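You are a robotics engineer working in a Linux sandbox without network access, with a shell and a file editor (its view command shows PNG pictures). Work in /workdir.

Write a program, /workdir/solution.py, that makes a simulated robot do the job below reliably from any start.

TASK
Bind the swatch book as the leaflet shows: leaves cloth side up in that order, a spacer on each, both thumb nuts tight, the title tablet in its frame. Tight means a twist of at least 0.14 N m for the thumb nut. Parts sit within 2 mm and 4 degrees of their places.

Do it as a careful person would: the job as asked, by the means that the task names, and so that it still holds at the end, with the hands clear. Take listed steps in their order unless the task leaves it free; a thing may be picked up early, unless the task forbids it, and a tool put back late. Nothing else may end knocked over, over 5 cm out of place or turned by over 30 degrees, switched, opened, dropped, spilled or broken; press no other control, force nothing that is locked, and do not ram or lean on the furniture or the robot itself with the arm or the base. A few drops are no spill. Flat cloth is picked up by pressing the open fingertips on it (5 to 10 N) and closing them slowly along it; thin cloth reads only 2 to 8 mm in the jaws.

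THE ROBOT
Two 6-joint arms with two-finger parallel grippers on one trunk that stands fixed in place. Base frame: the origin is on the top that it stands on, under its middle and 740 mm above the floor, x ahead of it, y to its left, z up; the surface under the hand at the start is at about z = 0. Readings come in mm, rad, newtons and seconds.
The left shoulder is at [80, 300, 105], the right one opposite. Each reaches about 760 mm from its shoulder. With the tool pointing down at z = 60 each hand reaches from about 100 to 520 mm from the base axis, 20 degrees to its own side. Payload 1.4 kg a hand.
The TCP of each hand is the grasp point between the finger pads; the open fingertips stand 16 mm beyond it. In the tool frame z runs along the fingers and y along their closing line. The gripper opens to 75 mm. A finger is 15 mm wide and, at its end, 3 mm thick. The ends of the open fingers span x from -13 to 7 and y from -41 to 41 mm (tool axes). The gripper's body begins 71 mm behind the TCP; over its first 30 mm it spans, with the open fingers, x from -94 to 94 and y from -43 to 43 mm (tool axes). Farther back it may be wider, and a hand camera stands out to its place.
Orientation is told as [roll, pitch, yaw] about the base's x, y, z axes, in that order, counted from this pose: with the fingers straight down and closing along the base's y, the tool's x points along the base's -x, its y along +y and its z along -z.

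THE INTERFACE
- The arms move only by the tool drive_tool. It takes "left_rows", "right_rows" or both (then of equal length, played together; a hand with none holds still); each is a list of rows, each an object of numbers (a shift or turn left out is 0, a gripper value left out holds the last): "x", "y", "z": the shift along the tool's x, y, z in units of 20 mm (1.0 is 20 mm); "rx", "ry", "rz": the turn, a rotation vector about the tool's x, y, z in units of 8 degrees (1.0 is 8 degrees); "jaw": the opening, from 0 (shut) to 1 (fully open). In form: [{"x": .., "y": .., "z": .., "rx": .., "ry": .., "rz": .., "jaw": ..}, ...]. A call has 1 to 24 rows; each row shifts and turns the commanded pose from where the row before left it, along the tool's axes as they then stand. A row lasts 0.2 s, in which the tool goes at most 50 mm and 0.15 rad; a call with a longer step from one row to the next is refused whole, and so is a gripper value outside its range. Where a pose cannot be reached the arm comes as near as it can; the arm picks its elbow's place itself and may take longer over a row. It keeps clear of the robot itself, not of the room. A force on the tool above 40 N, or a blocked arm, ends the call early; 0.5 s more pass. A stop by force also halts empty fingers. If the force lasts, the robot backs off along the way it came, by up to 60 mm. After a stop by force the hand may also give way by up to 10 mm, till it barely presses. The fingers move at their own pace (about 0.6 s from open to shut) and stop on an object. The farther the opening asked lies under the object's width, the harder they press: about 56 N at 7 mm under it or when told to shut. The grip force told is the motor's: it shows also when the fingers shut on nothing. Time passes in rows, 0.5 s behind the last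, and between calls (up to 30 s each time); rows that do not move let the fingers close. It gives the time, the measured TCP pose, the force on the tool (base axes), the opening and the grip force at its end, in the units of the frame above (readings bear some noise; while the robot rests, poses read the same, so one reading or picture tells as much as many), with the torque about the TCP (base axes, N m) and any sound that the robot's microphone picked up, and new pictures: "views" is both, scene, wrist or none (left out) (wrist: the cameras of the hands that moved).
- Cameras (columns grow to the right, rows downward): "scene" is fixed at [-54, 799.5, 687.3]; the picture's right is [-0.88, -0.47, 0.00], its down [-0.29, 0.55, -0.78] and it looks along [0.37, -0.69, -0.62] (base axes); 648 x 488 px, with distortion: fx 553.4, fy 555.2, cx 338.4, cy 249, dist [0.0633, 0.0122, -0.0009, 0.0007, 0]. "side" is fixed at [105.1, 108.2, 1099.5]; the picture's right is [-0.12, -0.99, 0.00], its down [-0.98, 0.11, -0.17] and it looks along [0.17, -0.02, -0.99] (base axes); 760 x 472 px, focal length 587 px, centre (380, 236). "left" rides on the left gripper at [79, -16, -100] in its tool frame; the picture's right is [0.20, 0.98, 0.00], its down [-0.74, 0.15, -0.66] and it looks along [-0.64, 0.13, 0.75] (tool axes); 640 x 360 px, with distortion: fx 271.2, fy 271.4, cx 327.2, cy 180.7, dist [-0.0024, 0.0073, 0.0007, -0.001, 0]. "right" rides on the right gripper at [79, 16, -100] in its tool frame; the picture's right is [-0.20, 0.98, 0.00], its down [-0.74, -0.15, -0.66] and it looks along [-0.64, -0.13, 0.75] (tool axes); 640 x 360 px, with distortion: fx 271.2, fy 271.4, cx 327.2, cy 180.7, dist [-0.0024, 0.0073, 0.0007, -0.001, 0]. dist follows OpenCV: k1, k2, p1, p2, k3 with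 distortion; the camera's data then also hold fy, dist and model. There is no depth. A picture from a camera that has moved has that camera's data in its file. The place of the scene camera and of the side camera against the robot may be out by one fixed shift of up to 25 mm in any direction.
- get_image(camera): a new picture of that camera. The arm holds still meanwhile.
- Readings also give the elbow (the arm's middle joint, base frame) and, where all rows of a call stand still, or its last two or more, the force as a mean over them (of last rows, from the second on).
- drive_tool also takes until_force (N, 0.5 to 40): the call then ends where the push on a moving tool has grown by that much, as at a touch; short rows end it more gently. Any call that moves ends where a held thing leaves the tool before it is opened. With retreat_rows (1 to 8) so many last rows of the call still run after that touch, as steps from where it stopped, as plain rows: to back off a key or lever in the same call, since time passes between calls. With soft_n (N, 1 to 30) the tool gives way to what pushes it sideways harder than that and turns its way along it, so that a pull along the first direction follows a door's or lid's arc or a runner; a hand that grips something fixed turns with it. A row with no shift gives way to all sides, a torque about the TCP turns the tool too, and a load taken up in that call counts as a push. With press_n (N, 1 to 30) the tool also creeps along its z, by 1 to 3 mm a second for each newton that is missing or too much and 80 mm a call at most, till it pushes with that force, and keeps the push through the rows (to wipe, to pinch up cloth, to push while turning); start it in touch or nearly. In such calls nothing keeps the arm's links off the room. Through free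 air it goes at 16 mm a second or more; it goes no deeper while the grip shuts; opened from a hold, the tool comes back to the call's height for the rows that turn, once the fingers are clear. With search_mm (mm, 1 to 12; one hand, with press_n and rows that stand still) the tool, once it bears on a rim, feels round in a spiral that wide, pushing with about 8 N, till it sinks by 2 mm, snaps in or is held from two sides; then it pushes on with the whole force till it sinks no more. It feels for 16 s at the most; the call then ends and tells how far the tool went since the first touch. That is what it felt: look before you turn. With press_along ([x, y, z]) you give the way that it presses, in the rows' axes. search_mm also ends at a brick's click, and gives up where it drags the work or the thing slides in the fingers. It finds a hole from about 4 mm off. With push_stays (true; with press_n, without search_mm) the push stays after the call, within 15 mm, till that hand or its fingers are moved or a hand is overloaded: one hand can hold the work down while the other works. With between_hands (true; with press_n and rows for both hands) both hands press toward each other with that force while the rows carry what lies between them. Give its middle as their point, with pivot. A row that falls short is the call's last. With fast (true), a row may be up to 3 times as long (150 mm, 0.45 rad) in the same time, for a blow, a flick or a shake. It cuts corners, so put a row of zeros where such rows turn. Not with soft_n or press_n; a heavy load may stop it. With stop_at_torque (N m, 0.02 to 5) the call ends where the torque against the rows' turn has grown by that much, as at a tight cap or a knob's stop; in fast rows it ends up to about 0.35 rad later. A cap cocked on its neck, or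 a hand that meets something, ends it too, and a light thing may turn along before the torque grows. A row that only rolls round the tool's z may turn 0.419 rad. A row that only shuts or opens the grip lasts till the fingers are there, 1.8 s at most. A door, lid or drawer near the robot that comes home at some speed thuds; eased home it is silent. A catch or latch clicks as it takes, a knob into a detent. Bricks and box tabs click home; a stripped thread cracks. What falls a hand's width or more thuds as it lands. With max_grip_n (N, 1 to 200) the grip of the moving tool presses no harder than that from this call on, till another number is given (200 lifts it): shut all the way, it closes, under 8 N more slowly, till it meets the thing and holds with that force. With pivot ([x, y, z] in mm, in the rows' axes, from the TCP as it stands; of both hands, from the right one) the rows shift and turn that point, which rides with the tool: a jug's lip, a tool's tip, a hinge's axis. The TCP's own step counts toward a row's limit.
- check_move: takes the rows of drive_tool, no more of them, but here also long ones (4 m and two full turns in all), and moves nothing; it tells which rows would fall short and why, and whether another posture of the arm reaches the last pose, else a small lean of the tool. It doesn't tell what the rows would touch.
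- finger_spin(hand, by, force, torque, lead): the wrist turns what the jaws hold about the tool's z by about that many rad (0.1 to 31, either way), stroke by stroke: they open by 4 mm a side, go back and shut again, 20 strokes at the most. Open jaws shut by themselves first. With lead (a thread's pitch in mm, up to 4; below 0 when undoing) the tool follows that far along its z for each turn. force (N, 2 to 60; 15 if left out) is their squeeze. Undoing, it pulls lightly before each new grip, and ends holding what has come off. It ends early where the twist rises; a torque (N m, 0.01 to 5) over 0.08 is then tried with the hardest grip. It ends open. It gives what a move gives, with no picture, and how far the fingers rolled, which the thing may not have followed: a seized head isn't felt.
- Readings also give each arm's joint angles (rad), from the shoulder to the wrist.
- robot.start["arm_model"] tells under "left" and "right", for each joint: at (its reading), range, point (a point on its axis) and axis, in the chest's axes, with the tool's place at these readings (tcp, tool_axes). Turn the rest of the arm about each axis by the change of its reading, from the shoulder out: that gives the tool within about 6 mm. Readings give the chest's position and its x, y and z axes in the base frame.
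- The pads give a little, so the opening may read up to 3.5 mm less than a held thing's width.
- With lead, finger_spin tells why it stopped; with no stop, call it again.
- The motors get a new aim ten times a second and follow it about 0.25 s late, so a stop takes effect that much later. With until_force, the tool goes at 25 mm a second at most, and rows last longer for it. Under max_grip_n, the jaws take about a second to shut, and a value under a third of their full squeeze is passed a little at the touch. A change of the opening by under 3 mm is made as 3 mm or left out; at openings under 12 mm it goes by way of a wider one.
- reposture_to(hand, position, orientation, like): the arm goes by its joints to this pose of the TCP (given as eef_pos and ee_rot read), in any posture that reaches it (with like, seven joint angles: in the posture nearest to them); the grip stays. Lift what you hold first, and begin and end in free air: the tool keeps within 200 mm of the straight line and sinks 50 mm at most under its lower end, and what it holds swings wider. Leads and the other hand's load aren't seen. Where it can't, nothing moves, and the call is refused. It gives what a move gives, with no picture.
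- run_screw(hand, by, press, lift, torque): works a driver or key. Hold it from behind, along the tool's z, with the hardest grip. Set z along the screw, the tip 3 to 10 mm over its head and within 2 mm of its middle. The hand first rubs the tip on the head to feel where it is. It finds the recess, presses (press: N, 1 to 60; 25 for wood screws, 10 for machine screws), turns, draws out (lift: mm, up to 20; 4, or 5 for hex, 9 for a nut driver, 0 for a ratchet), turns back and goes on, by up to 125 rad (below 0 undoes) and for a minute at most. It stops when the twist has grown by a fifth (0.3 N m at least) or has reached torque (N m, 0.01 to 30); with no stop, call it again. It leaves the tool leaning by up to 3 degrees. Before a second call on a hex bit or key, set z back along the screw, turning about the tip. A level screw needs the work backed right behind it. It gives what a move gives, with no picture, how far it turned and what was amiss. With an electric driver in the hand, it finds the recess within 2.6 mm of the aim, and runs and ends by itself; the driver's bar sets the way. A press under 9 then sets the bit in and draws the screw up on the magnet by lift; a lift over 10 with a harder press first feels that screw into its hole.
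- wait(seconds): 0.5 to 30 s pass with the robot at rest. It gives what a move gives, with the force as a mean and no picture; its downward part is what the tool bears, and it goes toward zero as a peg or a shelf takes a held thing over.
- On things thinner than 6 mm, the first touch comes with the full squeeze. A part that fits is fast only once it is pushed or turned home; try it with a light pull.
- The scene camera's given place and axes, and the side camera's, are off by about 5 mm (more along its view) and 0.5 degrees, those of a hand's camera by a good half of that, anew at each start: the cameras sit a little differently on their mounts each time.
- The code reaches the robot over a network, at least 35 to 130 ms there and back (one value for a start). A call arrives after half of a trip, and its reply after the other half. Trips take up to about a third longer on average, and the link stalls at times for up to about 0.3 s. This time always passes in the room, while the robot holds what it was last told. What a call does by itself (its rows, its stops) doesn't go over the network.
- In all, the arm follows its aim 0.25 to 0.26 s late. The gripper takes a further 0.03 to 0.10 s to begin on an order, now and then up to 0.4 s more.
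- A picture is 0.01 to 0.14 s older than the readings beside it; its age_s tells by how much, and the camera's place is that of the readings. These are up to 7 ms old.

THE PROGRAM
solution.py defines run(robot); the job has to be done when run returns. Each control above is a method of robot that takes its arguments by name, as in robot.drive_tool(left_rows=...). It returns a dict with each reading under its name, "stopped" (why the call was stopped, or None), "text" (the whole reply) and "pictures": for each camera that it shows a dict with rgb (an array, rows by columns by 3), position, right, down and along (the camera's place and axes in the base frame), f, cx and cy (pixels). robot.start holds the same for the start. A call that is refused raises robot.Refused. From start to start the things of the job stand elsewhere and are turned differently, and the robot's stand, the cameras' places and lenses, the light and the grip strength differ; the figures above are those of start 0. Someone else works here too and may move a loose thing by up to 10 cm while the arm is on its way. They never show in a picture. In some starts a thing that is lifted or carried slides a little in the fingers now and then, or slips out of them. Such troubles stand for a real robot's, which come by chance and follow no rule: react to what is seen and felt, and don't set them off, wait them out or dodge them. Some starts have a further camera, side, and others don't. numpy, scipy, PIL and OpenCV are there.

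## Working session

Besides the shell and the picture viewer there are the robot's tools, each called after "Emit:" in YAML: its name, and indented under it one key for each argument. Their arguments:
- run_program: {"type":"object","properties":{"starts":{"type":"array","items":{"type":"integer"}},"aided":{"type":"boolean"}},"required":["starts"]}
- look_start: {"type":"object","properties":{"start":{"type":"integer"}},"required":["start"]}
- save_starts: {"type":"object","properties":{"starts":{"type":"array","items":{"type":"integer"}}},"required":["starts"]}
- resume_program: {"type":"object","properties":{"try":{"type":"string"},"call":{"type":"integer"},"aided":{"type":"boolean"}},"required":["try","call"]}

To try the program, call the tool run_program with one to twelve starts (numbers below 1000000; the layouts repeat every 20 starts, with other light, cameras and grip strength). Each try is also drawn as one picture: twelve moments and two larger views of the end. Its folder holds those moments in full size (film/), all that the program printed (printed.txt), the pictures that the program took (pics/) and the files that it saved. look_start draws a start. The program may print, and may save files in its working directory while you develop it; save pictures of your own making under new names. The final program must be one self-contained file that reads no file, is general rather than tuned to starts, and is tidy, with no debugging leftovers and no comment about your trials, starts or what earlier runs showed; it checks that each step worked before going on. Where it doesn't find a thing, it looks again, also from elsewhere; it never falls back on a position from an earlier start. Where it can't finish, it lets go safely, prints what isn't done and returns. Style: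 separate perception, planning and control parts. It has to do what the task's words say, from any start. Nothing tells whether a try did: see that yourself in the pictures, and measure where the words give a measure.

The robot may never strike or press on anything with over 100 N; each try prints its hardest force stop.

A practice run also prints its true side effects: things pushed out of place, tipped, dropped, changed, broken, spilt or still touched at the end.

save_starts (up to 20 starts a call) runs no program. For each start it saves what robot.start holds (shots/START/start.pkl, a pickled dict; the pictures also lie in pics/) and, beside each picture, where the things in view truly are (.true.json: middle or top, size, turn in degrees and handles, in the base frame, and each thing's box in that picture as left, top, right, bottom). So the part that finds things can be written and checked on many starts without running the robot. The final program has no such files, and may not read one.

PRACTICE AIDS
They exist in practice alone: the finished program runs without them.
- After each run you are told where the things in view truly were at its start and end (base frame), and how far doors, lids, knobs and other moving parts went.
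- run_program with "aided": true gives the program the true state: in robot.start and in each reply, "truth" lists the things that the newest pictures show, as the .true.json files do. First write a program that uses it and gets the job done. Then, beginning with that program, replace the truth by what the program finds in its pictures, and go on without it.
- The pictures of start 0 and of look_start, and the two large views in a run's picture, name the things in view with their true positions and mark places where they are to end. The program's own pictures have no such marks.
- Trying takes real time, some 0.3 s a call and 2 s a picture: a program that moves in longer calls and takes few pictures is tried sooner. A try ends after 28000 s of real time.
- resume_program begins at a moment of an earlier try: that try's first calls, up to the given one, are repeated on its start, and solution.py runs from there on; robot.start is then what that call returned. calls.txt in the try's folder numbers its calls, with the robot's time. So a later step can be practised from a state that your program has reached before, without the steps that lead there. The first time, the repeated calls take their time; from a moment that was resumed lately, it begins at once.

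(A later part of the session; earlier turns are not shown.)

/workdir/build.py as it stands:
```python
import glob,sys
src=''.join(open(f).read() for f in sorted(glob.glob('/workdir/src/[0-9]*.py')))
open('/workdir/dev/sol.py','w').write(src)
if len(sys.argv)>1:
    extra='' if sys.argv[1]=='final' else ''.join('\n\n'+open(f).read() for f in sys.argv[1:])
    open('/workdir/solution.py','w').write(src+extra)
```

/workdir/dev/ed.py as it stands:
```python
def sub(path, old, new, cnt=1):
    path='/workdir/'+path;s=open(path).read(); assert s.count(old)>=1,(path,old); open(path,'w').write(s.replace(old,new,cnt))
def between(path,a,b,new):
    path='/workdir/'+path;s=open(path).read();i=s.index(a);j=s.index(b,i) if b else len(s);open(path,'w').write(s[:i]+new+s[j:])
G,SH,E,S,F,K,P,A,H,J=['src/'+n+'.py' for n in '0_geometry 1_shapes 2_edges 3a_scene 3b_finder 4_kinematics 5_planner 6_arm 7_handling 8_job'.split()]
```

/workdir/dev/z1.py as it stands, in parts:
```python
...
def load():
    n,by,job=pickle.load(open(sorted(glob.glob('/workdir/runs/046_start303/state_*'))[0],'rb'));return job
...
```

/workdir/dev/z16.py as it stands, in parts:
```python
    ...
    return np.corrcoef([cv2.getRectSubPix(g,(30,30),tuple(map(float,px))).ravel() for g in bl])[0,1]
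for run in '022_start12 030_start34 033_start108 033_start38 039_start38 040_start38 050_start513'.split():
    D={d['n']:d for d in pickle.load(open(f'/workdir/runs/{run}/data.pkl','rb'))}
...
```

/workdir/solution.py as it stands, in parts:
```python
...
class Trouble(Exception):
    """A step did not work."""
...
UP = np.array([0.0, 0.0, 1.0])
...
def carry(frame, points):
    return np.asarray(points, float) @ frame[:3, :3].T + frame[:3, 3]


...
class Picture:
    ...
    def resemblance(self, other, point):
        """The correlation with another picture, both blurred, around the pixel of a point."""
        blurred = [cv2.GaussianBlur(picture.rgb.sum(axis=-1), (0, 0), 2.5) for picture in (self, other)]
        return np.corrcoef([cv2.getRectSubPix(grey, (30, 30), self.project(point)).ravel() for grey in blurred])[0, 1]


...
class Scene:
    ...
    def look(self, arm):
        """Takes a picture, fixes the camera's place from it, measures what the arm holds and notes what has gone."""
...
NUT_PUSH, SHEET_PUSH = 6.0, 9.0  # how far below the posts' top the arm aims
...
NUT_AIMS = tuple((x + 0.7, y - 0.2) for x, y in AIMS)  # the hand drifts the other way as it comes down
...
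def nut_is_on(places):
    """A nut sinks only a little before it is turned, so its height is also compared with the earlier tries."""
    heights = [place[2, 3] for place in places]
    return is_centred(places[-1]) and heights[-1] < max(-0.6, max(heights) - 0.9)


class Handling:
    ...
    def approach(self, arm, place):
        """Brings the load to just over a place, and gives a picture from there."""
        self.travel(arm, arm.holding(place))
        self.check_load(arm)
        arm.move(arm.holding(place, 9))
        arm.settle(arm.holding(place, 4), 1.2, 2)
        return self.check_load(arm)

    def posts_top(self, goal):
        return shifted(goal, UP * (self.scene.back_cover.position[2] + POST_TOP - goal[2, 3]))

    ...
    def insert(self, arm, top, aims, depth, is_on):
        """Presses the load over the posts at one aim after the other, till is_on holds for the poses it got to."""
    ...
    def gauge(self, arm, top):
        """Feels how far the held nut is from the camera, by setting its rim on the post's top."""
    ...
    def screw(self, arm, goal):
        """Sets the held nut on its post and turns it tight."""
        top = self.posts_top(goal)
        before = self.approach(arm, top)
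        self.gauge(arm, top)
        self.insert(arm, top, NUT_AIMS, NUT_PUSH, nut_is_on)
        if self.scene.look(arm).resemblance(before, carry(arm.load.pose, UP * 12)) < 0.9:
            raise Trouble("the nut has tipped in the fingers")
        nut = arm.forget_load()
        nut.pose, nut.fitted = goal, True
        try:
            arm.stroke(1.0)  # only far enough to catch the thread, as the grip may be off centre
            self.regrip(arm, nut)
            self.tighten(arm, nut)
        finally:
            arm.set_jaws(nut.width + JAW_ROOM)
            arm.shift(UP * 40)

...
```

View /tmp/m.png

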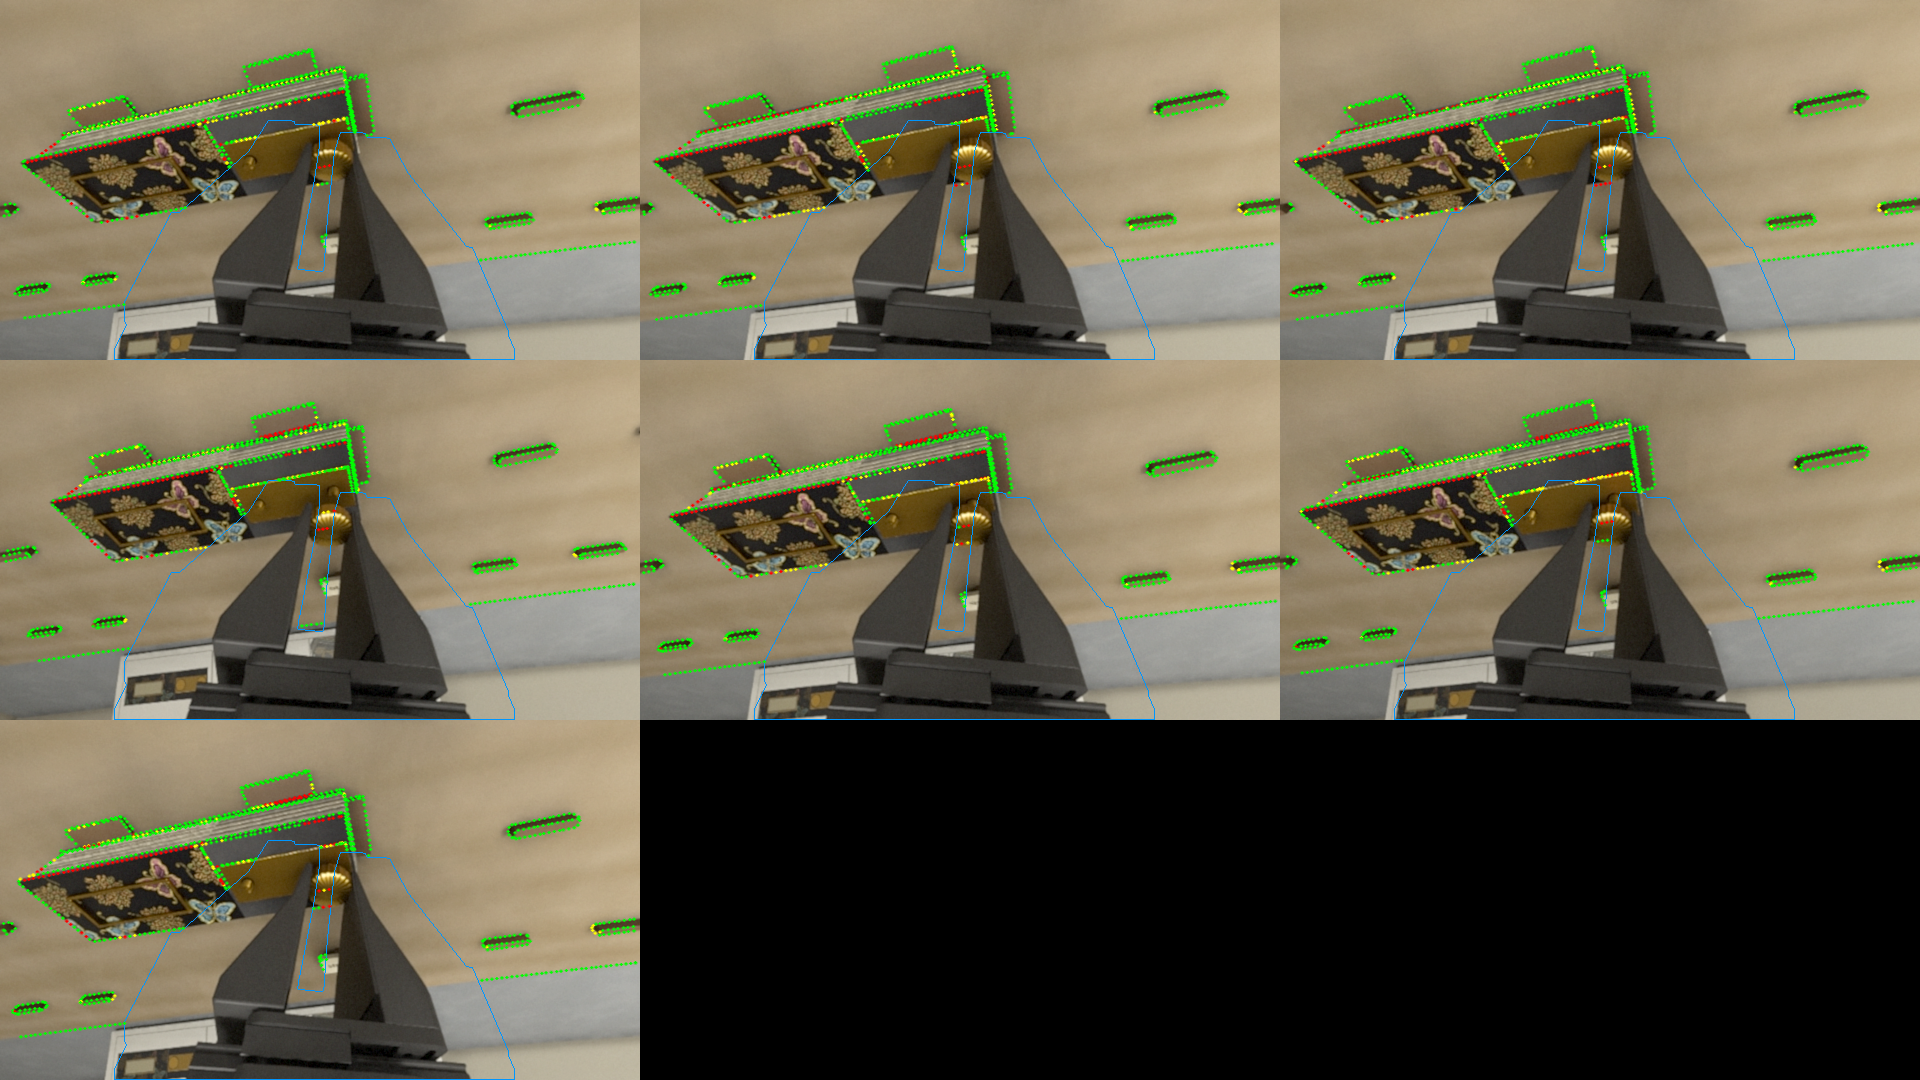

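```bash
cd /workdir/dev && sed -i 's/ 039_start38 040_start38//' z16.py && OMP_NUM_THREADS=1 python z16.py | cut -c1-120; grep -B8 -A6 "nut has slid" ../runs/049_start509/log.txt | cut -c1-150
```

```text
022_start12 : the nut has come off its post. [741, 749, 749] ['load 0.52 [333.   75.9  54.2   0.2  -0.4 -36.4] dgrip [ 0
030_start34 : the nut has come off its post. [811, 824, 824] ['load 0.05 [ 319.3   14.1   49.1    0.7    0.1 -140.1] dgr
033_start108 : the nut has come off its post. [516, 530, 530] ['PRESS 529 nut (0, 0) [ 0.6  0.4 -1.6  0.1 -0.  -0.1] too
033_start38 : the nut has come off its post. [725, 739, 739] ['PRESS 738 nut (0, 0) [ 0.7 -0.7 -0.7 -0.3 -0.3  0. ] tool
050_start513 e nut has tipped in the fingers. [722, 736, 741] ['PRESS 735 nut (0.7, -0.2) [-0.9 -0.9 -1.  -0.1 -0.3 -0.1
720 == pick right nut t 988.5 [413.4 -32.1   6.    0.    0.    0. ] tool [413.4 -32.1  26.5 180.    0.  -60. ]
  look 725 r [412. -32.  61.] innov [-0.4  0.4 -1.2 -0.2 -0.   0.1] n723 0.80 t1.0 F [3.1, 2.8, 0.4]
      measure nut 0.94 [413.6 -31.6   6.    0.    0.    0. ] d [0.2 0.4 0.  0.  0.  0. ] 
  look 727 r [414. -32.  42.] innov [-0.4  0.6 -0.5  0.   0.1  0. ] n679 0.72 t0.9 F [5.7, 7.7, 1.0]
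      measure nut 0.86 [413.5 -31.1   6.    0.    0.    0. ] d [-0.1  0.5  0.   0.   0.   0. ] 
      jaws 731 20.7 34.4
  look 733 r [413. -31.  40.] innov [ 0.4  0.2 -0.1  0.1 -0.  -0.1] n569 0.75 t0.8 F [-0.3, -0.3, -1.7]
      load 0.52 [413.2 -32.4  12.   -0.3   0.4  -0.1] dgrip [ 0.  -0.   8.4 -0.  -0.  -0. ] slide 4.7 
Trying again: the nut has slid in the fingers.
734 == put_down right nut t 1010.4 [230.3   4.1   6.    0.3  -0.1 -89.7] 
  look 738 r [232.   6.  57.] innov [ 0.4 -0.5  0.6 -0.3  0.6 -0.1] n440 0.77 t0.6 F [0.8, 1.3, 0.7]
      load 0.93 [231.7   5.6  30.1  -0.2   0.2 -89.9] dgrip [-1.1 -0.2 -0.7 -0.  -0.  -0. ] slide 1.3 
742 #### next nut t 1023.2 cpu 123
  look 747 l [224.  46.  92.] innov [ 0.1  0.3 -1.4 -0.1 -0.2 -0.1] n1005 0.91 t0.5 F [-0.9, 1.0, -0.4]
  look 749 l [261.  28.  89.] innov [-0.3  0.3 -0.5  0.4 -0.1  0.1] n501 0.86 t0.4 F [0.4, 0.5, 1.0]
```

View /tmp/m.png

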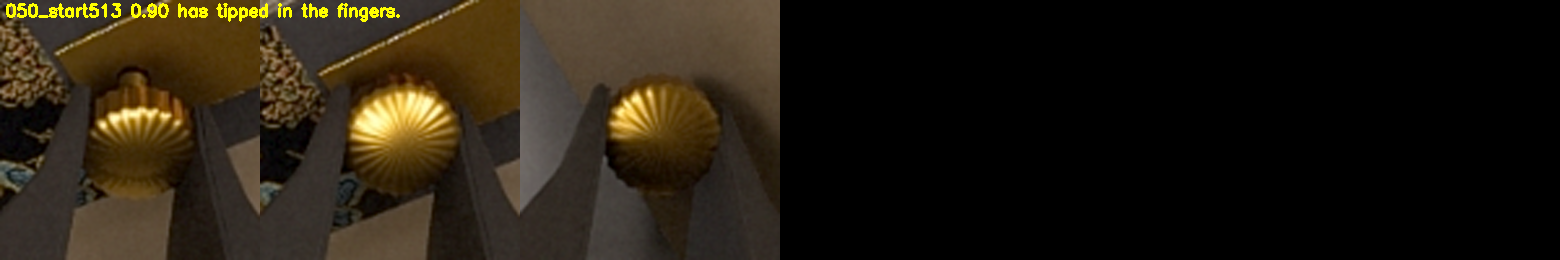

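```bash
cd /workdir/dev && cat > e126.py <<'EOF'
from ed import *
sub(H,'''        """Sets the held nut on its post and turns it tight."""
        top = self.posts_top(goal)
        before = self.approach(arm, top)
        self.gauge(arm, top)
        self.insert(arm, top, NUT_AIMS, NUT_PUSH, nut_is_on)
        if self.scene.look(arm).resemblance(before, carry(arm.load.pose, UP * 12)) < 0.9:
            raise Trouble("the nut has tipped in the fingers")
''','''        """Sets the held nut on its post and turns it tight."""
        def is_on_upright(places):
            if self.scene.look(arm).resemblance(before, carry(arm.load.pose, UP * 12)) < 0.9:
                raise Trouble("the nut has tipped in the fingers")
            return nut_is_on(places)

        top = self.posts_top(goal)
        before = self.approach(arm, top)
        self.gauge(arm, top)
        self.insert(arm, top, NUT_AIMS, NUT_PUSH, is_on_upright)
''')
EOF
python e126.py && cd .. && python build.py final && diff dev/solution_051.py solution.py; python dev/unused.py; awk 'length>120' solution.py | wc -l
```

```text
1911a1912,1916
>         def is_on_upright(places):
>             if self.scene.look(arm).resemblance(before, carry(arm.load.pose, UP * 12)) < 0.9:
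>                 raise Trouble("the nut has tipped in the fingers")
>             return nut_is_on(places)
> 
1915,1917c1920
<         self.insert(arm, top, NUT_AIMS, NUT_PUSH, nut_is_on)
<         if self.scene.look(arm).resemblance(before, carry(arm.load.pose, UP * 12)) < 0.9:
<             raise Trouble("the nut has tipped in the fingers")
---
>         self.insert(arm, top, NUT_AIMS, NUT_PUSH, is_on_upright)
def run 2178
arg edges ['eye']
checked
0
```

Emit:
run_program:
  starts: [611,612,613,614,615,616,617,618,619,620,621,622]

```text
start 611: the program ran to its end; ended at 1491 s after 1009 calls; force stops 0; side effects: none; picture: runs/054_start611/film.png
truly, at the start (base frame, mm): red swatch leaf middle [410.0, -315.0, 17.0], turned 0.0 degrees; card spacer middle [255.0, 370.0, 16.0], turned -90.0 degrees; yellow swatch leaf middle [410.0, 205.0, 17.0], turned 0.0 degrees; card spacer middle [255.0, 260.0, 16.0], turned -90.0 degrees; green swatch leaf middle [410.0, -405.0, 17.0], turned 0.0 degrees; card spacer middle [255.0, 150.0, 16.0], turned -90.0 degrees; blue swatch leaf middle [410.0, 385.0, 17.0], turned 0.0 degrees; card spacer middle [255.0, -280.0, 16.0], turned -90.0 degrees; purple swatch leaf middle [410.0, 295.0, 17.0], turned 0.0 degrees; card spacer middle [255.0, -390.0, 16.0], turned -90.0 degrees; front cover middle [412.0, -225.0, 18.0], turned 0.0 degrees; title tablet middle [455.0, 70.0, 17.0], turned -90.0 degrees; thumb nut middle [361.0, -141.0, 13.0], turned -153.0 degrees; thumb nut middle [433.0, -1.0, 13.0], turned 73.0 degrees; binding board middle [370.0, -10.0, 7.0], turned -90.0 degrees; back cover middle [330.0, -12.0, 28.0], turned -90.0 degrees
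truly, at the end (base frame, mm): red swatch leaf middle [329.0, -10.0, 13.0], turned -91.0 degrees; card spacer middle [330.0, 47.0, 19.0], turned -90.0 degrees; yellow swatch leaf middle [330.0, -10.0, 18.0], turned -90.0 degrees; card spacer middle [330.0, 47.0, 14.0], turned -90.0 degrees; green swatch leaf middle [330.0, -10.0, 24.0], turned -90.0 degrees; card spacer middle [330.0, 47.0, 25.0], turned -90.0 degrees; blue swatch leaf middle [329.0, -10.0, 29.0], turned -90.0 degrees; card spacer middle [329.0, 47.0, 30.0], turned -90.0 degrees; purple swatch leaf middle [330.0, -10.0, 35.0], turned -90.0 degrees; card spacer middle [330.0, 47.0, 36.0], turned -90.0 degrees; front cover middle [330.0, -12.0, 41.0], turned -90.0 degrees; title tablet middle [330.0, -54.0, 44.0], turned -89.0 degrees; thumb nut middle [330.0, 23.0, 49.0], turned -49.0 degrees; thumb nut middle [330.0, 71.0, 49.0], turned -78.0 degrees; back cover middle [329.0, -12.0, 28.0], turned -91.0 degrees; binding board middle [369.0, -11.0, 7.0], turned -90.0 degrees
The leaflet's order is red, yellow, green, blue, purple.
Trying again: the spacer slipped out of the fingers.
A thumb nut is tight at 0.19 N m.
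Trying again: the nut has come off its post.
Trying again: the nut is not where it was.
A thumb nut is tight at 0.20 N m.
The book is bound.

start 612: the program ran to its end; ended at 1397 s after 983 calls; force stops 0; side effects: none; picture: runs/054_start612/film.png
truly, at the start (base frame, mm): red swatch leaf middle [410.0, -265.0, 17.0], turned 0.0 degrees; card spacer middle [255.0, 420.0, 16.0], turned -90.0 degrees; yellow swatch leaf middle [410.0, 255.0, 17.0], turned 0.0 degrees; card spacer middle [255.0, 310.0, 16.0], turned -90.0 degrees; green swatch leaf middle [410.0, -355.0, 17.0], turned 0.0 degrees; card spacer middle [255.0, 200.0, 16.0], turned -90.0 degrees; blue swatch leaf middle [410.0, 435.0, 17.0], turned 0.0 degrees; card spacer middle [255.0, -230.0, 16.0], turned -90.0 degrees; purple swatch leaf middle [410.0, 345.0, 17.0], turned 0.0 degrees; card spacer middle [255.0, -340.0, 16.0], turned -90.0 degrees; front cover middle [412.0, -175.0, 18.0], turned 0.0 degrees; title tablet middle [455.0, 120.0, 17.0], turned -90.0 degrees; thumb nut middle [193.0, 126.0, 11.0], turned -93.0 degrees; thumb nut middle [435.0, -17.0, 13.0], turned -152.0 degrees; binding board middle [370.0, 40.0, 7.0], turned -90.0 degrees; back cover middle [330.0, 38.0, 28.0], turned -90.0 degrees
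truly, at the end (base frame, mm): red swatch leaf middle [331.0, 41.0, 13.0], turned -90.0 degrees; card spacer middle [331.0, 98.0, 25.0], turned -91.0 degrees; yellow swatch leaf middle [330.0, 41.0, 18.0], turned -91.0 degrees; card spacer middle [331.0, 98.0, 14.0], turned -90.0 degrees; green swatch leaf middle [330.0, 41.0, 24.0], turned -91.0 degrees; card spacer middle [331.0, 98.0, 19.0], turned -91.0 degrees; blue swatch leaf middle [330.0, 41.0, 29.0], turned -90.0 degrees; card spacer middle [331.0, 98.0, 30.0], turned -91.0 degrees; purple swatch leaf middle [330.0, 41.0, 35.0], turned -91.0 degrees; card spacer middle [331.0, 98.0, 36.0], turned -90.0 degrees; front cover middle [330.0, 39.0, 41.0], turned -91.0 degrees; title tablet middle [330.0, -3.0, 44.0], turned -91.0 degrees; thumb nut middle [331.0, 122.0, 49.0], turned 12.0 degrees; thumb nut middle [331.0, 74.0, 49.0], turned 65.0 degrees; back cover middle [330.0, 39.0, 28.0], turned -90.0 degrees; binding board middle [370.0, 40.0, 7.0], turned -90.0 degrees
The leaflet's order is red, yellow, green, blue, purple.
Trying again: the front cover slipped out of the fingers.
A thumb nut is tight at 0.20 N m.
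A thumb nut is tight at 0.23 N m.
The book is bound.

start 613: the program ran to its end; ended at 1303 s after 934 calls; force stops 0; side effects: none; picture: runs/054_start613/film.png
truly, at the start (base frame, mm): red swatch leaf middle [410.0, -265.0, 17.0], turned 0.0 degrees; card spacer middle [255.0, 420.0, 16.0], turned -90.0 degrees; yellow swatch leaf middle [410.0, 255.0, 17.0], turned 0.0 degrees; card spacer middle [255.0, 310.0, 16.0], turned -90.0 degrees; green swatch leaf middle [410.0, -355.0, 17.0], turned 0.0 degrees; card spacer middle [255.0, 200.0, 16.0], turned -90.0 degrees; blue swatch leaf middle [410.0, 435.0, 17.0], turned 0.0 degrees; card spacer middle [255.0, -230.0, 16.0], turned -90.0 degrees; purple swatch leaf middle [410.0, 345.0, 17.0], turned 0.0 degrees; card spacer middle [255.0, -340.0, 16.0], turned -90.0 degrees; front cover middle [412.0, -175.0, 18.0], turned 0.0 degrees; title tablet middle [455.0, 120.0, 17.0], turned -90.0 degrees; thumb nut middle [325.0, -86.0, 13.0], turned 170.0 degrees; thumb nut middle [398.0, 198.0, 13.0], turned -171.0 degrees; binding board middle [370.0, 40.0, 7.0], turned -90.0 degrees; back cover middle [330.0, 38.0, 28.0], turned -90.0 degrees
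truly, at the end (base frame, mm): red swatch leaf middle [331.0, 41.0, 13.0], turned -89.0 degrees; card spacer middle [330.0, 97.0, 25.0], turned -90.0 degrees; yellow swatch leaf middle [331.0, 41.0, 18.0], turned -90.0 degrees; card spacer middle [331.0, 98.0, 14.0], turned -90.0 degrees; green swatch leaf middle [331.0, 40.0, 24.0], turned -90.0 degrees; card spacer middle [331.0, 98.0, 19.0], turned -90.0 degrees; blue swatch leaf middle [331.0, 40.0, 29.0], turned -90.0 degrees; card spacer middle [330.0, 97.0, 30.0], turned -90.0 degrees; purple swatch leaf middle [331.0, 41.0, 35.0], turned -90.0 degrees; card spacer middle [331.0, 97.0, 36.0], turned -90.0 degrees; front cover middle [330.0, 38.0, 41.0], turned -91.0 degrees; title tablet middle [329.0, -4.0, 44.0], turned -90.0 degrees; thumb nut middle [331.0, 74.0, 49.0], turned -10.0 degrees; thumb nut middle [331.0, 122.0, 49.0], turned 135.0 degrees; back cover middle [331.0, 39.0, 28.0], turned -90.0 degrees; binding board middle [370.0, 40.0, 7.0], turned -90.0 degrees
The leaflet's order is red, yellow, green, blue, purple.
A thumb nut is tight at 0.21 N m.
A thumb nut is tight at 0.19 N m.
The book is bound.

start 614: the program ran to its end; ended at 1358 s after 876 calls; force stops 0; side effects: none; picture: runs/054_start614/film.png
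truly, at the start (base frame, mm): red swatch leaf middle [410.0, -315.0, 17.0], turned 0.0 degrees; card spacer middle [255.0, 370.0, 16.0], turned -90.0 degrees; yellow swatch leaf middle [410.0, 205.0, 17.0], turned 0.0 degrees; card spacer middle [255.0, 260.0, 16.0], turned -90.0 degrees; green swatch leaf middle [410.0, -405.0, 17.0], turned 0.0 degrees; card spacer middle [255.0, 150.0, 16.0], turned -90.0 degrees; blue swatch leaf middle [410.0, 385.0, 17.0], turned 0.0 degrees; card spacer middle [255.0, -280.0, 16.0], turned -90.0 degrees; purple swatch leaf middle [410.0, 295.0, 17.0], turned 0.0 degrees; card spacer middle [255.0, -390.0, 16.0], turned -90.0 degrees; front cover middle [412.0, -225.0, 18.0], turned 0.0 degrees; title tablet middle [455.0, 70.0, 17.0], turned -90.0 degrees; thumb nut middle [317.0, 135.0, 13.0], turned 92.0 degrees; thumb nut middle [505.0, 96.0, 13.0], turned 127.0 degrees; binding board middle [370.0, -10.0, 7.0], turned -90.0 degrees; back cover middle [330.0, -12.0, 28.0], turned -90.0 degrees
truly, at the end (base frame, mm): red swatch leaf middle [330.0, -9.0, 13.0], turned -91.0 degrees; card spacer middle [331.0, 48.0, 19.0], turned -90.0 degrees; yellow swatch leaf middle [330.0, -9.0, 18.0], turned -91.0 degrees; card spacer middle [331.0, 48.0, 14.0], turned -90.0 degrees; green swatch leaf middle [331.0, -9.0, 24.0], turned -90.0 degrees; card spacer middle [331.0, 48.0, 25.0], turned -90.0 degrees; blue swatch leaf middle [331.0, -9.0, 29.0], turned -89.0 degrees; card spacer middle [330.0, 48.0, 30.0], turned -89.0 degrees; purple swatch leaf middle [331.0, -9.0, 35.0], turned -89.0 degrees; card spacer middle [331.0, 48.0, 36.0], turned -90.0 degrees; front cover middle [331.0, -11.0, 41.0], turned -90.0 degrees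; title tablet middle [331.0, -53.0, 44.0], turned -90.0 degrees; thumb nut middle [331.0, 72.0, 49.0], turned -119.0 degrees; thumb nut middle [330.0, 24.0, 49.0], turned -29.0 degrees; back cover middle [330.0, -11.0, 28.0], turned -90.0 degrees; binding board middle [370.0, -9.0, 7.0], turned -90.0 degrees
The leaflet's order is red, yellow, green, blue, purple.
Trying again: the nut has tipped in the fingers.
A thumb nut is tight at 0.21 N m.
A thumb nut is tight at 0.19 N m.
The book is bound.

start 615: the program ran to its end; ended at 1303 s after 883 calls; force stops 0; side effects: none; picture: runs/054_start615/film.png
truly, at the start (base frame, mm): red swatch leaf middle [410.0, -215.0, 17.0], turned 0.0 degrees; card spacer middle [255.0, 470.0, 16.0], turned -90.0 degrees; yellow swatch leaf middle [410.0, 305.0, 17.0], turned 0.0 degrees; card spacer middle [255.0, 360.0, 16.0], turned -90.0 degrees; green swatch leaf middle [410.0, -305.0, 17.0], turned 0.0 degrees; card spacer middle [255.0, 250.0, 16.0], turned -90.0 degrees; blue swatch leaf middle [410.0, 485.0, 17.0], turned 0.0 degrees; card spacer middle [255.0, -180.0, 16.0], turned -90.0 degrees; purple swatch leaf middle [410.0, 395.0, 17.0], turned 0.0 degrees; card spacer middle [255.0, -290.0, 16.0], turned -90.0 degrees; front cover middle [412.0, -125.0, 18.0], turned 0.0 degrees; title tablet middle [455.0, 170.0, 17.0], turned -90.0 degrees; thumb nut middle [385.0, 17.0, 13.0], turned -175.0 degrees; thumb nut middle [395.0, 171.0, 13.0], turned 119.0 degrees; binding board middle [370.0, 90.0, 7.0], turned -90.0 degrees; back cover middle [330.0, 88.0, 28.0], turned -90.0 degrees
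truly, at the end (base frame, mm): red swatch leaf middle [330.0, 91.0, 13.0], turned -91.0 degrees; card spacer middle [331.0, 148.0, 25.0], turned -90.0 degrees; yellow swatch leaf middle [330.0, 91.0, 18.0], turned -90.0 degrees; card spacer middle [331.0, 148.0, 19.0], turned -91.0 degrees; green swatch leaf middle [330.0, 91.0, 24.0], turned -90.0 degrees; card spacer middle [331.0, 148.0, 14.0], turned -91.0 degrees; blue swatch leaf middle [330.0, 91.0, 29.0], turned -90.0 degrees; card spacer middle [331.0, 148.0, 30.0], turned -90.0 degrees; purple swatch leaf middle [330.0, 91.0, 35.0], turned -91.0 degrees; card spacer middle [330.0, 148.0, 36.0], turned -90.0 degrees; front cover middle [330.0, 89.0, 41.0], turned -91.0 degrees; title tablet middle [329.0, 47.0, 44.0], turned -91.0 degrees; thumb nut middle [331.0, 124.0, 49.0], turned 100.0 degrees; thumb nut middle [331.0, 172.0, 49.0], turned 56.0 degrees; back cover middle [330.0, 89.0, 28.0], turned -90.0 degrees; binding board middle [370.0, 90.0, 7.0], turned -90.0 degrees
The leaflet's order is red, yellow, green, blue, purple.
A thumb nut is tight at 0.20 N m.
A thumb nut is tight at 0.20 N m.
The book is bound.

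start 616: the program ran to its end; ended at 1284 s after 884 calls; force stops 0; side effects: none; picture: runs/054_start616/film.png
truly, at the start (base frame, mm): red swatch leaf middle [410.0, -265.0, 17.0], turned 0.0 degrees; card spacer middle [255.0, 420.0, 16.0], turned -90.0 degrees; yellow swatch leaf middle [410.0, 255.0, 17.0], turned 0.0 degrees; card spacer middle [255.0, 310.0, 16.0], turned -90.0 degrees; green swatch leaf middle [410.0, -355.0, 17.0], turned 0.0 degrees; card spacer middle [255.0, 200.0, 16.0], turned -90.0 degrees; blue swatch leaf middle [410.0, 435.0, 17.0], turned 0.0 degrees; card spacer middle [255.0, -230.0, 16.0], turned -90.0 degrees; purple swatch leaf middle [410.0, 345.0, 17.0], turned 0.0 degrees; card spacer middle [255.0, -340.0, 16.0], turned -90.0 degrees; front cover middle [412.0, -175.0, 18.0], turned 0.0 degrees; title tablet middle [455.0, 120.0, 17.0], turned -90.0 degrees; thumb nut middle [499.0, -69.0, 13.0], turned -24.0 degrees; thumb nut middle [392.0, 25.0, 13.0], turned -28.0 degrees; binding board middle [370.0, 40.0, 7.0], turned -90.0 degrees; back cover middle [330.0, 38.0, 28.0], turned -90.0 degrees
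truly, at the end (base frame, mm): red swatch leaf middle [330.0, 41.0, 13.0], turned -90.0 degrees; card spacer middle [331.0, 98.0, 25.0], turned -90.0 degrees; yellow swatch leaf middle [330.0, 41.0, 18.0], turned -90.0 degrees; card spacer middle [331.0, 98.0, 14.0], turned -90.0 degrees; green swatch leaf middle [331.0, 41.0, 24.0], turned -90.0 degrees; card spacer middle [331.0, 98.0, 19.0], turned -90.0 degrees; blue swatch leaf middle [330.0, 41.0, 29.0], turned -90.0 degrees; card spacer middle [330.0, 98.0, 30.0], turned -91.0 degrees; purple swatch leaf middle [330.0, 41.0, 35.0], turned -90.0 degrees; card spacer middle [331.0, 98.0, 36.0], turned -90.0 degrees; front cover middle [330.0, 38.0, 41.0], turned -90.0 degrees; title tablet middle [330.0, -4.0, 44.0], turned -91.0 degrees; thumb nut middle [331.0, 73.0, 49.0], turned -176.0 degrees; thumb nut middle [331.0, 121.0, 49.0], turned -103.0 degrees; back cover middle [330.0, 38.0, 28.0], turned -90.0 degrees; binding board middle [370.0, 40.0, 7.0], turned -90.0 degrees
The leaflet's order is red, yellow, green, blue, purple.
A thumb nut is tight at 0.19 N m.
A thumb nut is tight at 0.20 N m.
The book is bound.

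start 617: the program ran to its end; ended at 1355 s after 964 calls; force stops 0; side effects: none; picture: runs/054_start617/film.png
truly, at the start (base frame, mm): red swatch leaf middle [410.0, -265.0, 17.0], turned 0.0 degrees; card spacer middle [255.0, 420.0, 16.0], turned -90.0 degrees; yellow swatch leaf middle [410.0, 255.0, 17.0], turned 0.0 degrees; card spacer middle [255.0, 310.0, 16.0], turned -90.0 degrees; green swatch leaf middle [410.0, -355.0, 17.0], turned 0.0 degrees; card spacer middle [255.0, 200.0, 16.0], turned -90.0 degrees; blue swatch leaf middle [410.0, 435.0, 17.0], turned 0.0 degrees; card spacer middle [255.0, -230.0, 16.0], turned -90.0 degrees; purple swatch leaf middle [410.0, 345.0, 17.0], turned 0.0 degrees; card spacer middle [255.0, -340.0, 16.0], turned -90.0 degrees; front cover middle [412.0, -175.0, 18.0], turned 0.0 degrees; title tablet middle [455.0, 120.0, 17.0], turned -90.0 degrees; thumb nut middle [272.0, 125.0, 13.0], turned -130.0 degrees; thumb nut middle [226.0, -124.0, 13.0], turned -109.0 degrees; binding board middle [370.0, 40.0, 7.0], turned -90.0 degrees; back cover middle [330.0, 38.0, 28.0], turned -90.0 degrees
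truly, at the end (base frame, mm): red swatch leaf middle [330.0, 39.0, 13.0], turned -91.0 degrees; card spacer middle [331.0, 96.0, 25.0], turned -90.0 degrees; yellow swatch leaf middle [331.0, 40.0, 18.0], turned -90.0 degrees; card spacer middle [331.0, 96.0, 14.0], turned -91.0 degrees; green swatch leaf middle [330.0, 39.0, 24.0], turned -91.0 degrees; card spacer middle [331.0, 97.0, 19.0], turned -91.0 degrees; blue swatch leaf middle [330.0, 39.0, 29.0], turned -91.0 degrees; card spacer middle [331.0, 96.0, 30.0], turned -91.0 degrees; purple swatch leaf middle [330.0, 39.0, 35.0], turned -91.0 degrees; card spacer middle [331.0, 96.0, 36.0], turned -90.0 degrees; front cover middle [330.0, 38.0, 41.0], turned -91.0 degrees; title tablet middle [330.0, -4.0, 44.0], turned -90.0 degrees; thumb nut middle [331.0, 121.0, 49.0], turned -58.0 degrees; thumb nut middle [331.0, 73.0, 49.0], turned 148.0 degrees; back cover middle [331.0, 38.0, 28.0], turned -90.0 degrees; binding board middle [371.0, 39.0, 7.0], turned -90.0 degrees
The leaflet's order is red, yellow, green, blue, purple.
Trying again: the green leaf slipped out of the fingers.
A thumb nut is tight at 0.19 N m.
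A thumb nut is tight at 0.20 N m.
The book is bound.

start 618: the program ran to its end; ended at 1500 s after 1049 calls; force stops 0; side effects: none; picture: runs/054_start618/film.png
truly, at the start (base frame, mm): red swatch leaf middle [410.0, -265.0, 17.0], turned 0.0 degrees; card spacer middle [255.0, 420.0, 16.0], turned -90.0 degrees; yellow swatch leaf middle [410.0, 255.0, 17.0], turned 0.0 degrees; card spacer middle [255.0, 310.0, 16.0], turned -90.0 degrees; green swatch leaf middle [410.0, -355.0, 17.0], turned 0.0 degrees; card spacer middle [255.0, 200.0, 16.0], turned -90.0 degrees; blue swatch leaf middle [410.0, 435.0, 17.0], turned 0.0 degrees; card spacer middle [255.0, -230.0, 16.0], turned -90.0 degrees; purple swatch leaf middle [410.0, 345.0, 17.0], turned 0.0 degrees; card spacer middle [255.0, -340.0, 16.0], turned -90.0 degrees; front cover middle [412.0, -175.0, 18.0], turned 0.0 degrees; title tablet middle [455.0, 120.0, 17.0], turned -90.0 degrees; thumb nut middle [453.0, -114.0, 13.0], turned -173.0 degrees; thumb nut middle [480.0, -38.0, 13.0], turned 86.0 degrees; binding board middle [370.0, 40.0, 7.0], turned -90.0 degrees; back cover middle [330.0, 38.0, 28.0], turned -90.0 degrees
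truly, at the end (base frame, mm): red swatch leaf middle [330.0, 41.0, 13.0], turned -90.0 degrees; card spacer middle [330.0, 97.0, 25.0], turned -90.0 degrees; yellow swatch leaf middle [331.0, 41.0, 18.0], turned -90.0 degrees; card spacer middle [330.0, 98.0, 14.0], turned -90.0 degrees; green swatch leaf middle [330.0, 41.0, 24.0], turned -91.0 degrees; card spacer middle [330.0, 98.0, 19.0], turned -90.0 degrees; blue swatch leaf middle [330.0, 41.0, 29.0], turned -90.0 degrees; card spacer middle [330.0, 98.0, 30.0], turned -90.0 degrees; purple swatch leaf middle [330.0, 40.0, 35.0], turned -90.0 degrees; card spacer middle [330.0, 98.0, 36.0], turned -91.0 degrees; front cover middle [330.0, 39.0, 41.0], turned -90.0 degrees; title tablet middle [331.0, -3.0, 44.0], turned -90.0 degrees; thumb nut middle [330.0, 74.0, 49.0], turned 29.0 degrees; thumb nut middle [330.0, 122.0, 49.0], turned -72.0 degrees; back cover middle [330.0, 39.0, 28.0], turned -90.0 degrees; binding board middle [370.0, 40.0, 7.0], turned -90.0 degrees
The leaflet's order is red, yellow, green, blue, purple.
A thumb nut is tight at 0.19 N m.
A thumb nut is tight at 0.22 N m.
The book is bound.

start 619: the program ran to its end; ended at 1396 s after 985 calls; force stops 0; side effects: none; picture: runs/054_start619/film.png
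truly, at the start (base frame, mm): red swatch leaf middle [410.0, -315.0, 17.0], turned 0.0 degrees; card spacer middle [255.0, 370.0, 16.0], turned -90.0 degrees; yellow swatch leaf middle [410.0, 205.0, 17.0], turned 0.0 degrees; card spacer middle [255.0, 260.0, 16.0], turned -90.0 degrees; green swatch leaf middle [410.0, -405.0, 17.0], turned 0.0 degrees; card spacer middle [255.0, 150.0, 16.0], turned -90.0 degrees; blue swatch leaf middle [410.0, 385.0, 17.0], turned 0.0 degrees; card spacer middle [255.0, -280.0, 16.0], turned -90.0 degrees; purple swatch leaf middle [410.0, 295.0, 17.0], turned 0.0 degrees; card spacer middle [255.0, -390.0, 16.0], turned -90.0 degrees; front cover middle [412.0, -225.0, 18.0], turned 0.0 degrees; title tablet middle [455.0, 70.0, 17.0], turned -90.0 degrees; thumb nut middle [483.0, -85.0, 13.0], turned 91.0 degrees; thumb nut middle [388.0, 2.0, 13.0], turned -51.0 degrees; binding board middle [370.0, -10.0, 7.0], turned -90.0 degrees; back cover middle [330.0, -12.0, 28.0], turned -90.0 degrees
truly, at the end (base frame, mm): red swatch leaf middle [332.0, -9.0, 13.0], turned -90.0 degrees; card spacer middle [332.0, 48.0, 19.0], turned -90.0 degrees; yellow swatch leaf middle [332.0, -10.0, 18.0], turned -90.0 degrees; card spacer middle [332.0, 48.0, 14.0], turned -91.0 degrees; green swatch leaf middle [332.0, -9.0, 24.0], turned -90.0 degrees; card spacer middle [332.0, 48.0, 25.0], turned -90.0 degrees; blue swatch leaf middle [332.0, -9.0, 29.0], turned -90.0 degrees; card spacer middle [332.0, 48.0, 30.0], turned -90.0 degrees; purple swatch leaf middle [331.0, -9.0, 35.0], turned -90.0 degrees; front cover middle [332.0, -11.0, 41.0], turned -90.0 degrees; title tablet middle [332.0, -53.0, 44.0], turned -90.0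 degrees; thumb nut middle [332.0, 24.0, 49.0], turned -64.0 degrees; thumb nut middle [332.0, 72.0, 49.0], turned -145.0 degrees; back cover middle [331.0, -11.0, 28.0], turned -90.0 degrees; binding board middle [371.0, -10.0, 7.0], turned -90.0 degrees
The leaflet's order is red, yellow, green, blue, purple.
Trying again: the yellow leaf slipped out of the fingers.
A thumb nut is tight at 0.22 N m.
A thumb nut is tight at 0.19 N m.
The book is bound.

start 620: the program ran to its end; ended at 1254 s after 894 calls; force stops 0; side effects: none; picture: runs/054_start620/film.png
truly, at the start (base frame, mm): red swatch leaf middle [410.0, -215.0, 17.0], turned 0.0 degrees; card spacer middle [255.0, 470.0, 16.0], turned -90.0 degrees; yellow swatch leaf middle [410.0, 305.0, 17.0], turned 0.0 degrees; card spacer middle [255.0, 360.0, 16.0], turned -90.0 degrees; green swatch leaf middle [410.0, -305.0, 17.0], turned 0.0 degrees; card spacer middle [255.0, 250.0, 16.0], turned -90.0 degrees; blue swatch leaf middle [410.0, 485.0, 17.0], turned 0.0 degrees; card spacer middle [255.0, -180.0, 16.0], turned -90.0 degrees; purple swatch leaf middle [410.0, 395.0, 17.0], turned 0.0 degrees; card spacer middle [255.0, -290.0, 16.0], turned -90.0 degrees; front cover middle [412.0, -125.0, 18.0], turned 0.0 degrees; title tablet middle [455.0, 170.0, 17.0], turned -90.0 degrees; thumb nut middle [472.0, 90.0, 13.0], turned 7.0 degrees; thumb nut middle [391.0, 118.0, 13.0], turned 172.0 degrees; binding board middle [370.0, 90.0, 7.0], turned -90.0 degrees; back cover middle [330.0, 88.0, 28.0], turned -90.0 degrees
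truly, at the end (base frame, mm): red swatch leaf middle [330.0, 90.0, 13.0], turned -90.0 degrees; card spacer middle [331.0, 147.0, 25.0], turned -90.0 degrees; yellow swatch leaf middle [331.0, 90.0, 18.0], turned -90.0 degrees; card spacer middle [331.0, 147.0, 19.0], turned -90.0 degrees; green swatch leaf middle [331.0, 90.0, 24.0], turned -90.0 degrees; card spacer middle [331.0, 147.0, 14.0], turned -90.0 degrees; blue swatch leaf middle [330.0, 90.0, 29.0], turned -90.0 degrees; card spacer middle [331.0, 147.0, 30.0], turned -90.0 degrees; purple swatch leaf middle [331.0, 90.0, 35.0], turned -90.0 degrees; card spacer middle [331.0, 147.0, 36.0], turned -90.0 degrees; front cover middle [331.0, 88.0, 41.0], turned -90.0 degrees; title tablet middle [331.0, 46.0, 44.0], turned -90.0 degrees; thumb nut middle [331.0, 123.0, 49.0], turned -154.0 degrees; thumb nut middle [331.0, 171.0, 49.0], turned 107.0 degrees; back cover middle [331.0, 88.0, 28.0], turned -90.0 degrees; binding board middle [370.0, 90.0, 7.0], turned -90.0 degrees
The leaflet's order is red, yellow, green, blue, purple.
A thumb nut is tight at 0.19 N m.
A thumb nut is tight at 0.20 N m.
The book is bound.

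start 621: the program ran to its end; ended at 1266 s after 862 calls; force stops 0; side effects: none; picture: runs/054_start621/film.png
truly, at the start (base frame, mm): red swatch leaf middle [410.0, -315.0, 17.0], turned 0.0 degrees; card spacer middle [255.0, 370.0, 16.0], turned -90.0 degrees; yellow swatch leaf middle [410.0, 205.0, 17.0], turned 0.0 degrees; card spacer middle [255.0, 260.0, 16.0], turned -90.0 degrees; green swatch leaf middle [410.0, -405.0, 17.0], turned 0.0 degrees; card spacer middle [255.0, 150.0, 16.0], turned -90.0 degrees; blue swatch leaf middle [410.0, 385.0, 17.0], turned 0.0 degrees; card spacer middle [255.0, -280.0, 16.0], turned -90.0 degrees; purple swatch leaf middle [410.0, 295.0, 17.0], turned 0.0 degrees; card spacer middle [255.0, -390.0, 16.0], turned -90.0 degrees; front cover middle [412.0, -225.0, 18.0], turned 0.0 degrees; title tablet middle [455.0, 70.0, 17.0], turned -90.0 degrees; thumb nut middle [405.0, 113.0, 13.0], turned 116.0 degrees; thumb nut middle [220.0, -100.0, 13.0], turned -71.0 degrees; binding board middle [370.0, -10.0, 7.0], turned -90.0 degrees; back cover middle [330.0, -12.0, 28.0], turned -90.0 degrees
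truly, at the end (base frame, mm): red swatch leaf middle [330.0, -10.0, 13.0], turned -90.0 degrees; card spacer middle [330.0, 47.0, 19.0], turned -90.0 degrees; yellow swatch leaf middle [331.0, -10.0, 18.0], turned -90.0 degrees; card spacer middle [330.0, 47.0, 14.0], turned -90.0 degrees; card spacer middle [330.0, 47.0, 25.0], turned -90.0 degrees; blue swatch leaf middle [331.0, -10.0, 29.0], turned -90.0 degrees; card spacer middle [330.0, 47.0, 30.0], turned -90.0 degrees; purple swatch leaf middle [331.0, -10.0, 35.0], turned -90.0 degrees; front cover middle [330.0, -12.0, 41.0], turned -90.0 degrees; title tablet middle [330.0, -54.0, 44.0], turned -90.0 degrees; thumb nut middle [330.0, 71.0, 49.0], turned -15.0 degrees; thumb nut middle [330.0, 23.0, 49.0], turned -146.0 degrees; back cover middle [330.0, -12.0, 28.0], turned -90.0 degrees; binding board middle [370.0, -10.0, 7.0], turned -90.0 degrees
The leaflet's order is red, yellow, green, blue, purple.
A thumb nut is tight at 0.19 N m.
A thumb nut is tight at 0.19 N m.
The book is bound.

start 622: the program ran to its end; ended at 1313 s after 923 calls; force stops 0; side effects: none; picture: runs/054_start622/film.png
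truly, at the start (base frame, mm): red swatch leaf middle [410.0, -215.0, 17.0], turned 0.0 degrees; card spacer middle [255.0, 470.0, 16.0], turned -90.0 degrees; yellow swatch leaf middle [410.0, 305.0, 17.0], turned 0.0 degrees; card spacer middle [255.0, 360.0, 16.0], turned -90.0 degrees; green swatch leaf middle [410.0, -305.0, 17.0], turned 0.0 degrees; card spacer middle [255.0, 250.0, 16.0], turned -90.0 degrees; blue swatch leaf middle [410.0, 485.0, 17.0], turned 0.0 degrees; card spacer middle [255.0, -180.0, 16.0], turned -90.0 degrees; purple swatch leaf middle [410.0, 395.0, 17.0], turned 0.0 degrees; card spacer middle [255.0, -290.0, 16.0], turned -90.0 degrees; front cover middle [412.0, -125.0, 18.0], turned 0.0 degrees; title tablet middle [455.0, 170.0, 17.0], turned -90.0 degrees; thumb nut middle [272.0, 45.0, 13.0], turned 175.0 degrees; thumb nut middle [239.0, -64.0, 13.0], turned -173.0 degrees; binding board middle [370.0, 90.0, 7.0], turned -90.0 degrees; back cover middle [330.0, 88.0, 28.0], turned -90.0 degrees
truly, at the end (base frame, mm): red swatch leaf middle [330.0, 92.0, 13.0], turned -91.0 degrees; card spacer middle [331.0, 149.0, 25.0], turned -90.0 degrees; yellow swatch leaf middle [330.0, 92.0, 18.0], turned -91.0 degrees; card spacer middle [331.0, 149.0, 19.0], turned -91.0 degrees; green swatch leaf middle [331.0, 92.0, 24.0], turned -90.0 degrees; card spacer middle [331.0, 149.0, 14.0], turned -91.0 degrees; blue swatch leaf middle [331.0, 92.0, 29.0], turned -90.0 degrees; card spacer middle [331.0, 148.0, 30.0], turned -90.0 degrees; purple swatch leaf middle [331.0, 92.0, 35.0], turned -90.0 degrees; card spacer middle [331.0, 149.0, 36.0], turned -91.0 degrees; front cover middle [331.0, 90.0, 41.0], turned -90.0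 degrees; title tablet middle [330.0, 48.0, 44.0], turned -90.0 degrees; thumb nut middle [331.0, 173.0, 49.0], turned -110.0 degrees; thumb nut middle [331.0, 125.0, 49.0], turned 104.0 degrees; back cover middle [331.0, 90.0, 28.0], turned -90.0 degrees; binding board middle [371.0, 91.0, 7.0], turned -90.0 degrees
The leaflet's order is red, yellow, green, blue, purple.
Trying again: the spacer has slid in the fingers.
A thumb nut is tight at 0.20 N m.
A thumb nut is tight at 0.20 N m.
The book is bound.
```

```bash
cd /workdir && cmp solution.py runs/054_start621/solution.py && echo "same as the file that ran" && grep -n -E "^import|^from" solution.py && grep -n -E "\bopen\(|imwrite|pickle|\"truth\"" solution.py; grep -n "print(" solution.py; python - <<'EOF'
import cv2,numpy as np,glob
ims=[cv2.imread(sorted(glob.glob(f'/workdir/runs/054_start{s}/film/11_*.png'))[0]) for s in (611,619,621)]
for im,s in zip(ims,(611,619,621)): cv2.putText(im,str(s),(8,24),0,0.8,(0,255,255),2)
close=[]
for s in (611,619,621):
    fs=sorted(glob.glob(f'/workdir/runs/054_start{s}/pics/*.png'),key=lambda f:int(f.split('/')[-1].split('_')[0]))
    im=cv2.imread(fs[-2]);close.append(cv2.resize(im,(ims[0].shape[1],365)))
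cv2.imwrite('/tmp/end.png',np.vstack([np.hstack(ims),np.hstack(close)]))
EOF
```

```text
same as the file that ran
7:import copy
8:import functools
9:import itertools
11:import cv2
12:import numpy as np
13:from scipy.ndimage import binary_closing, binary_dilation, binary_fill_holes, binary_opening, gaussian_filter1d
14:from scipy.spatial import ConvexHull
15:from scipy.spatial.transform import Rotation
1945:                    print(f"A thumb nut is tight at {twist:.2f} N m.")
2064:            print("The book is bound.")
2067:            print(f"Not done: {failure}. Still to be fitted: {', '.join(loose) or 'nothing'}.")
2071:        print(f"The leaflet's order is {', '.join(order)}.")
2167:                print(f"Trying again: {failure}.")
2175:                print(f"The {arm.side} hand did not come clear: {failure}.")
```

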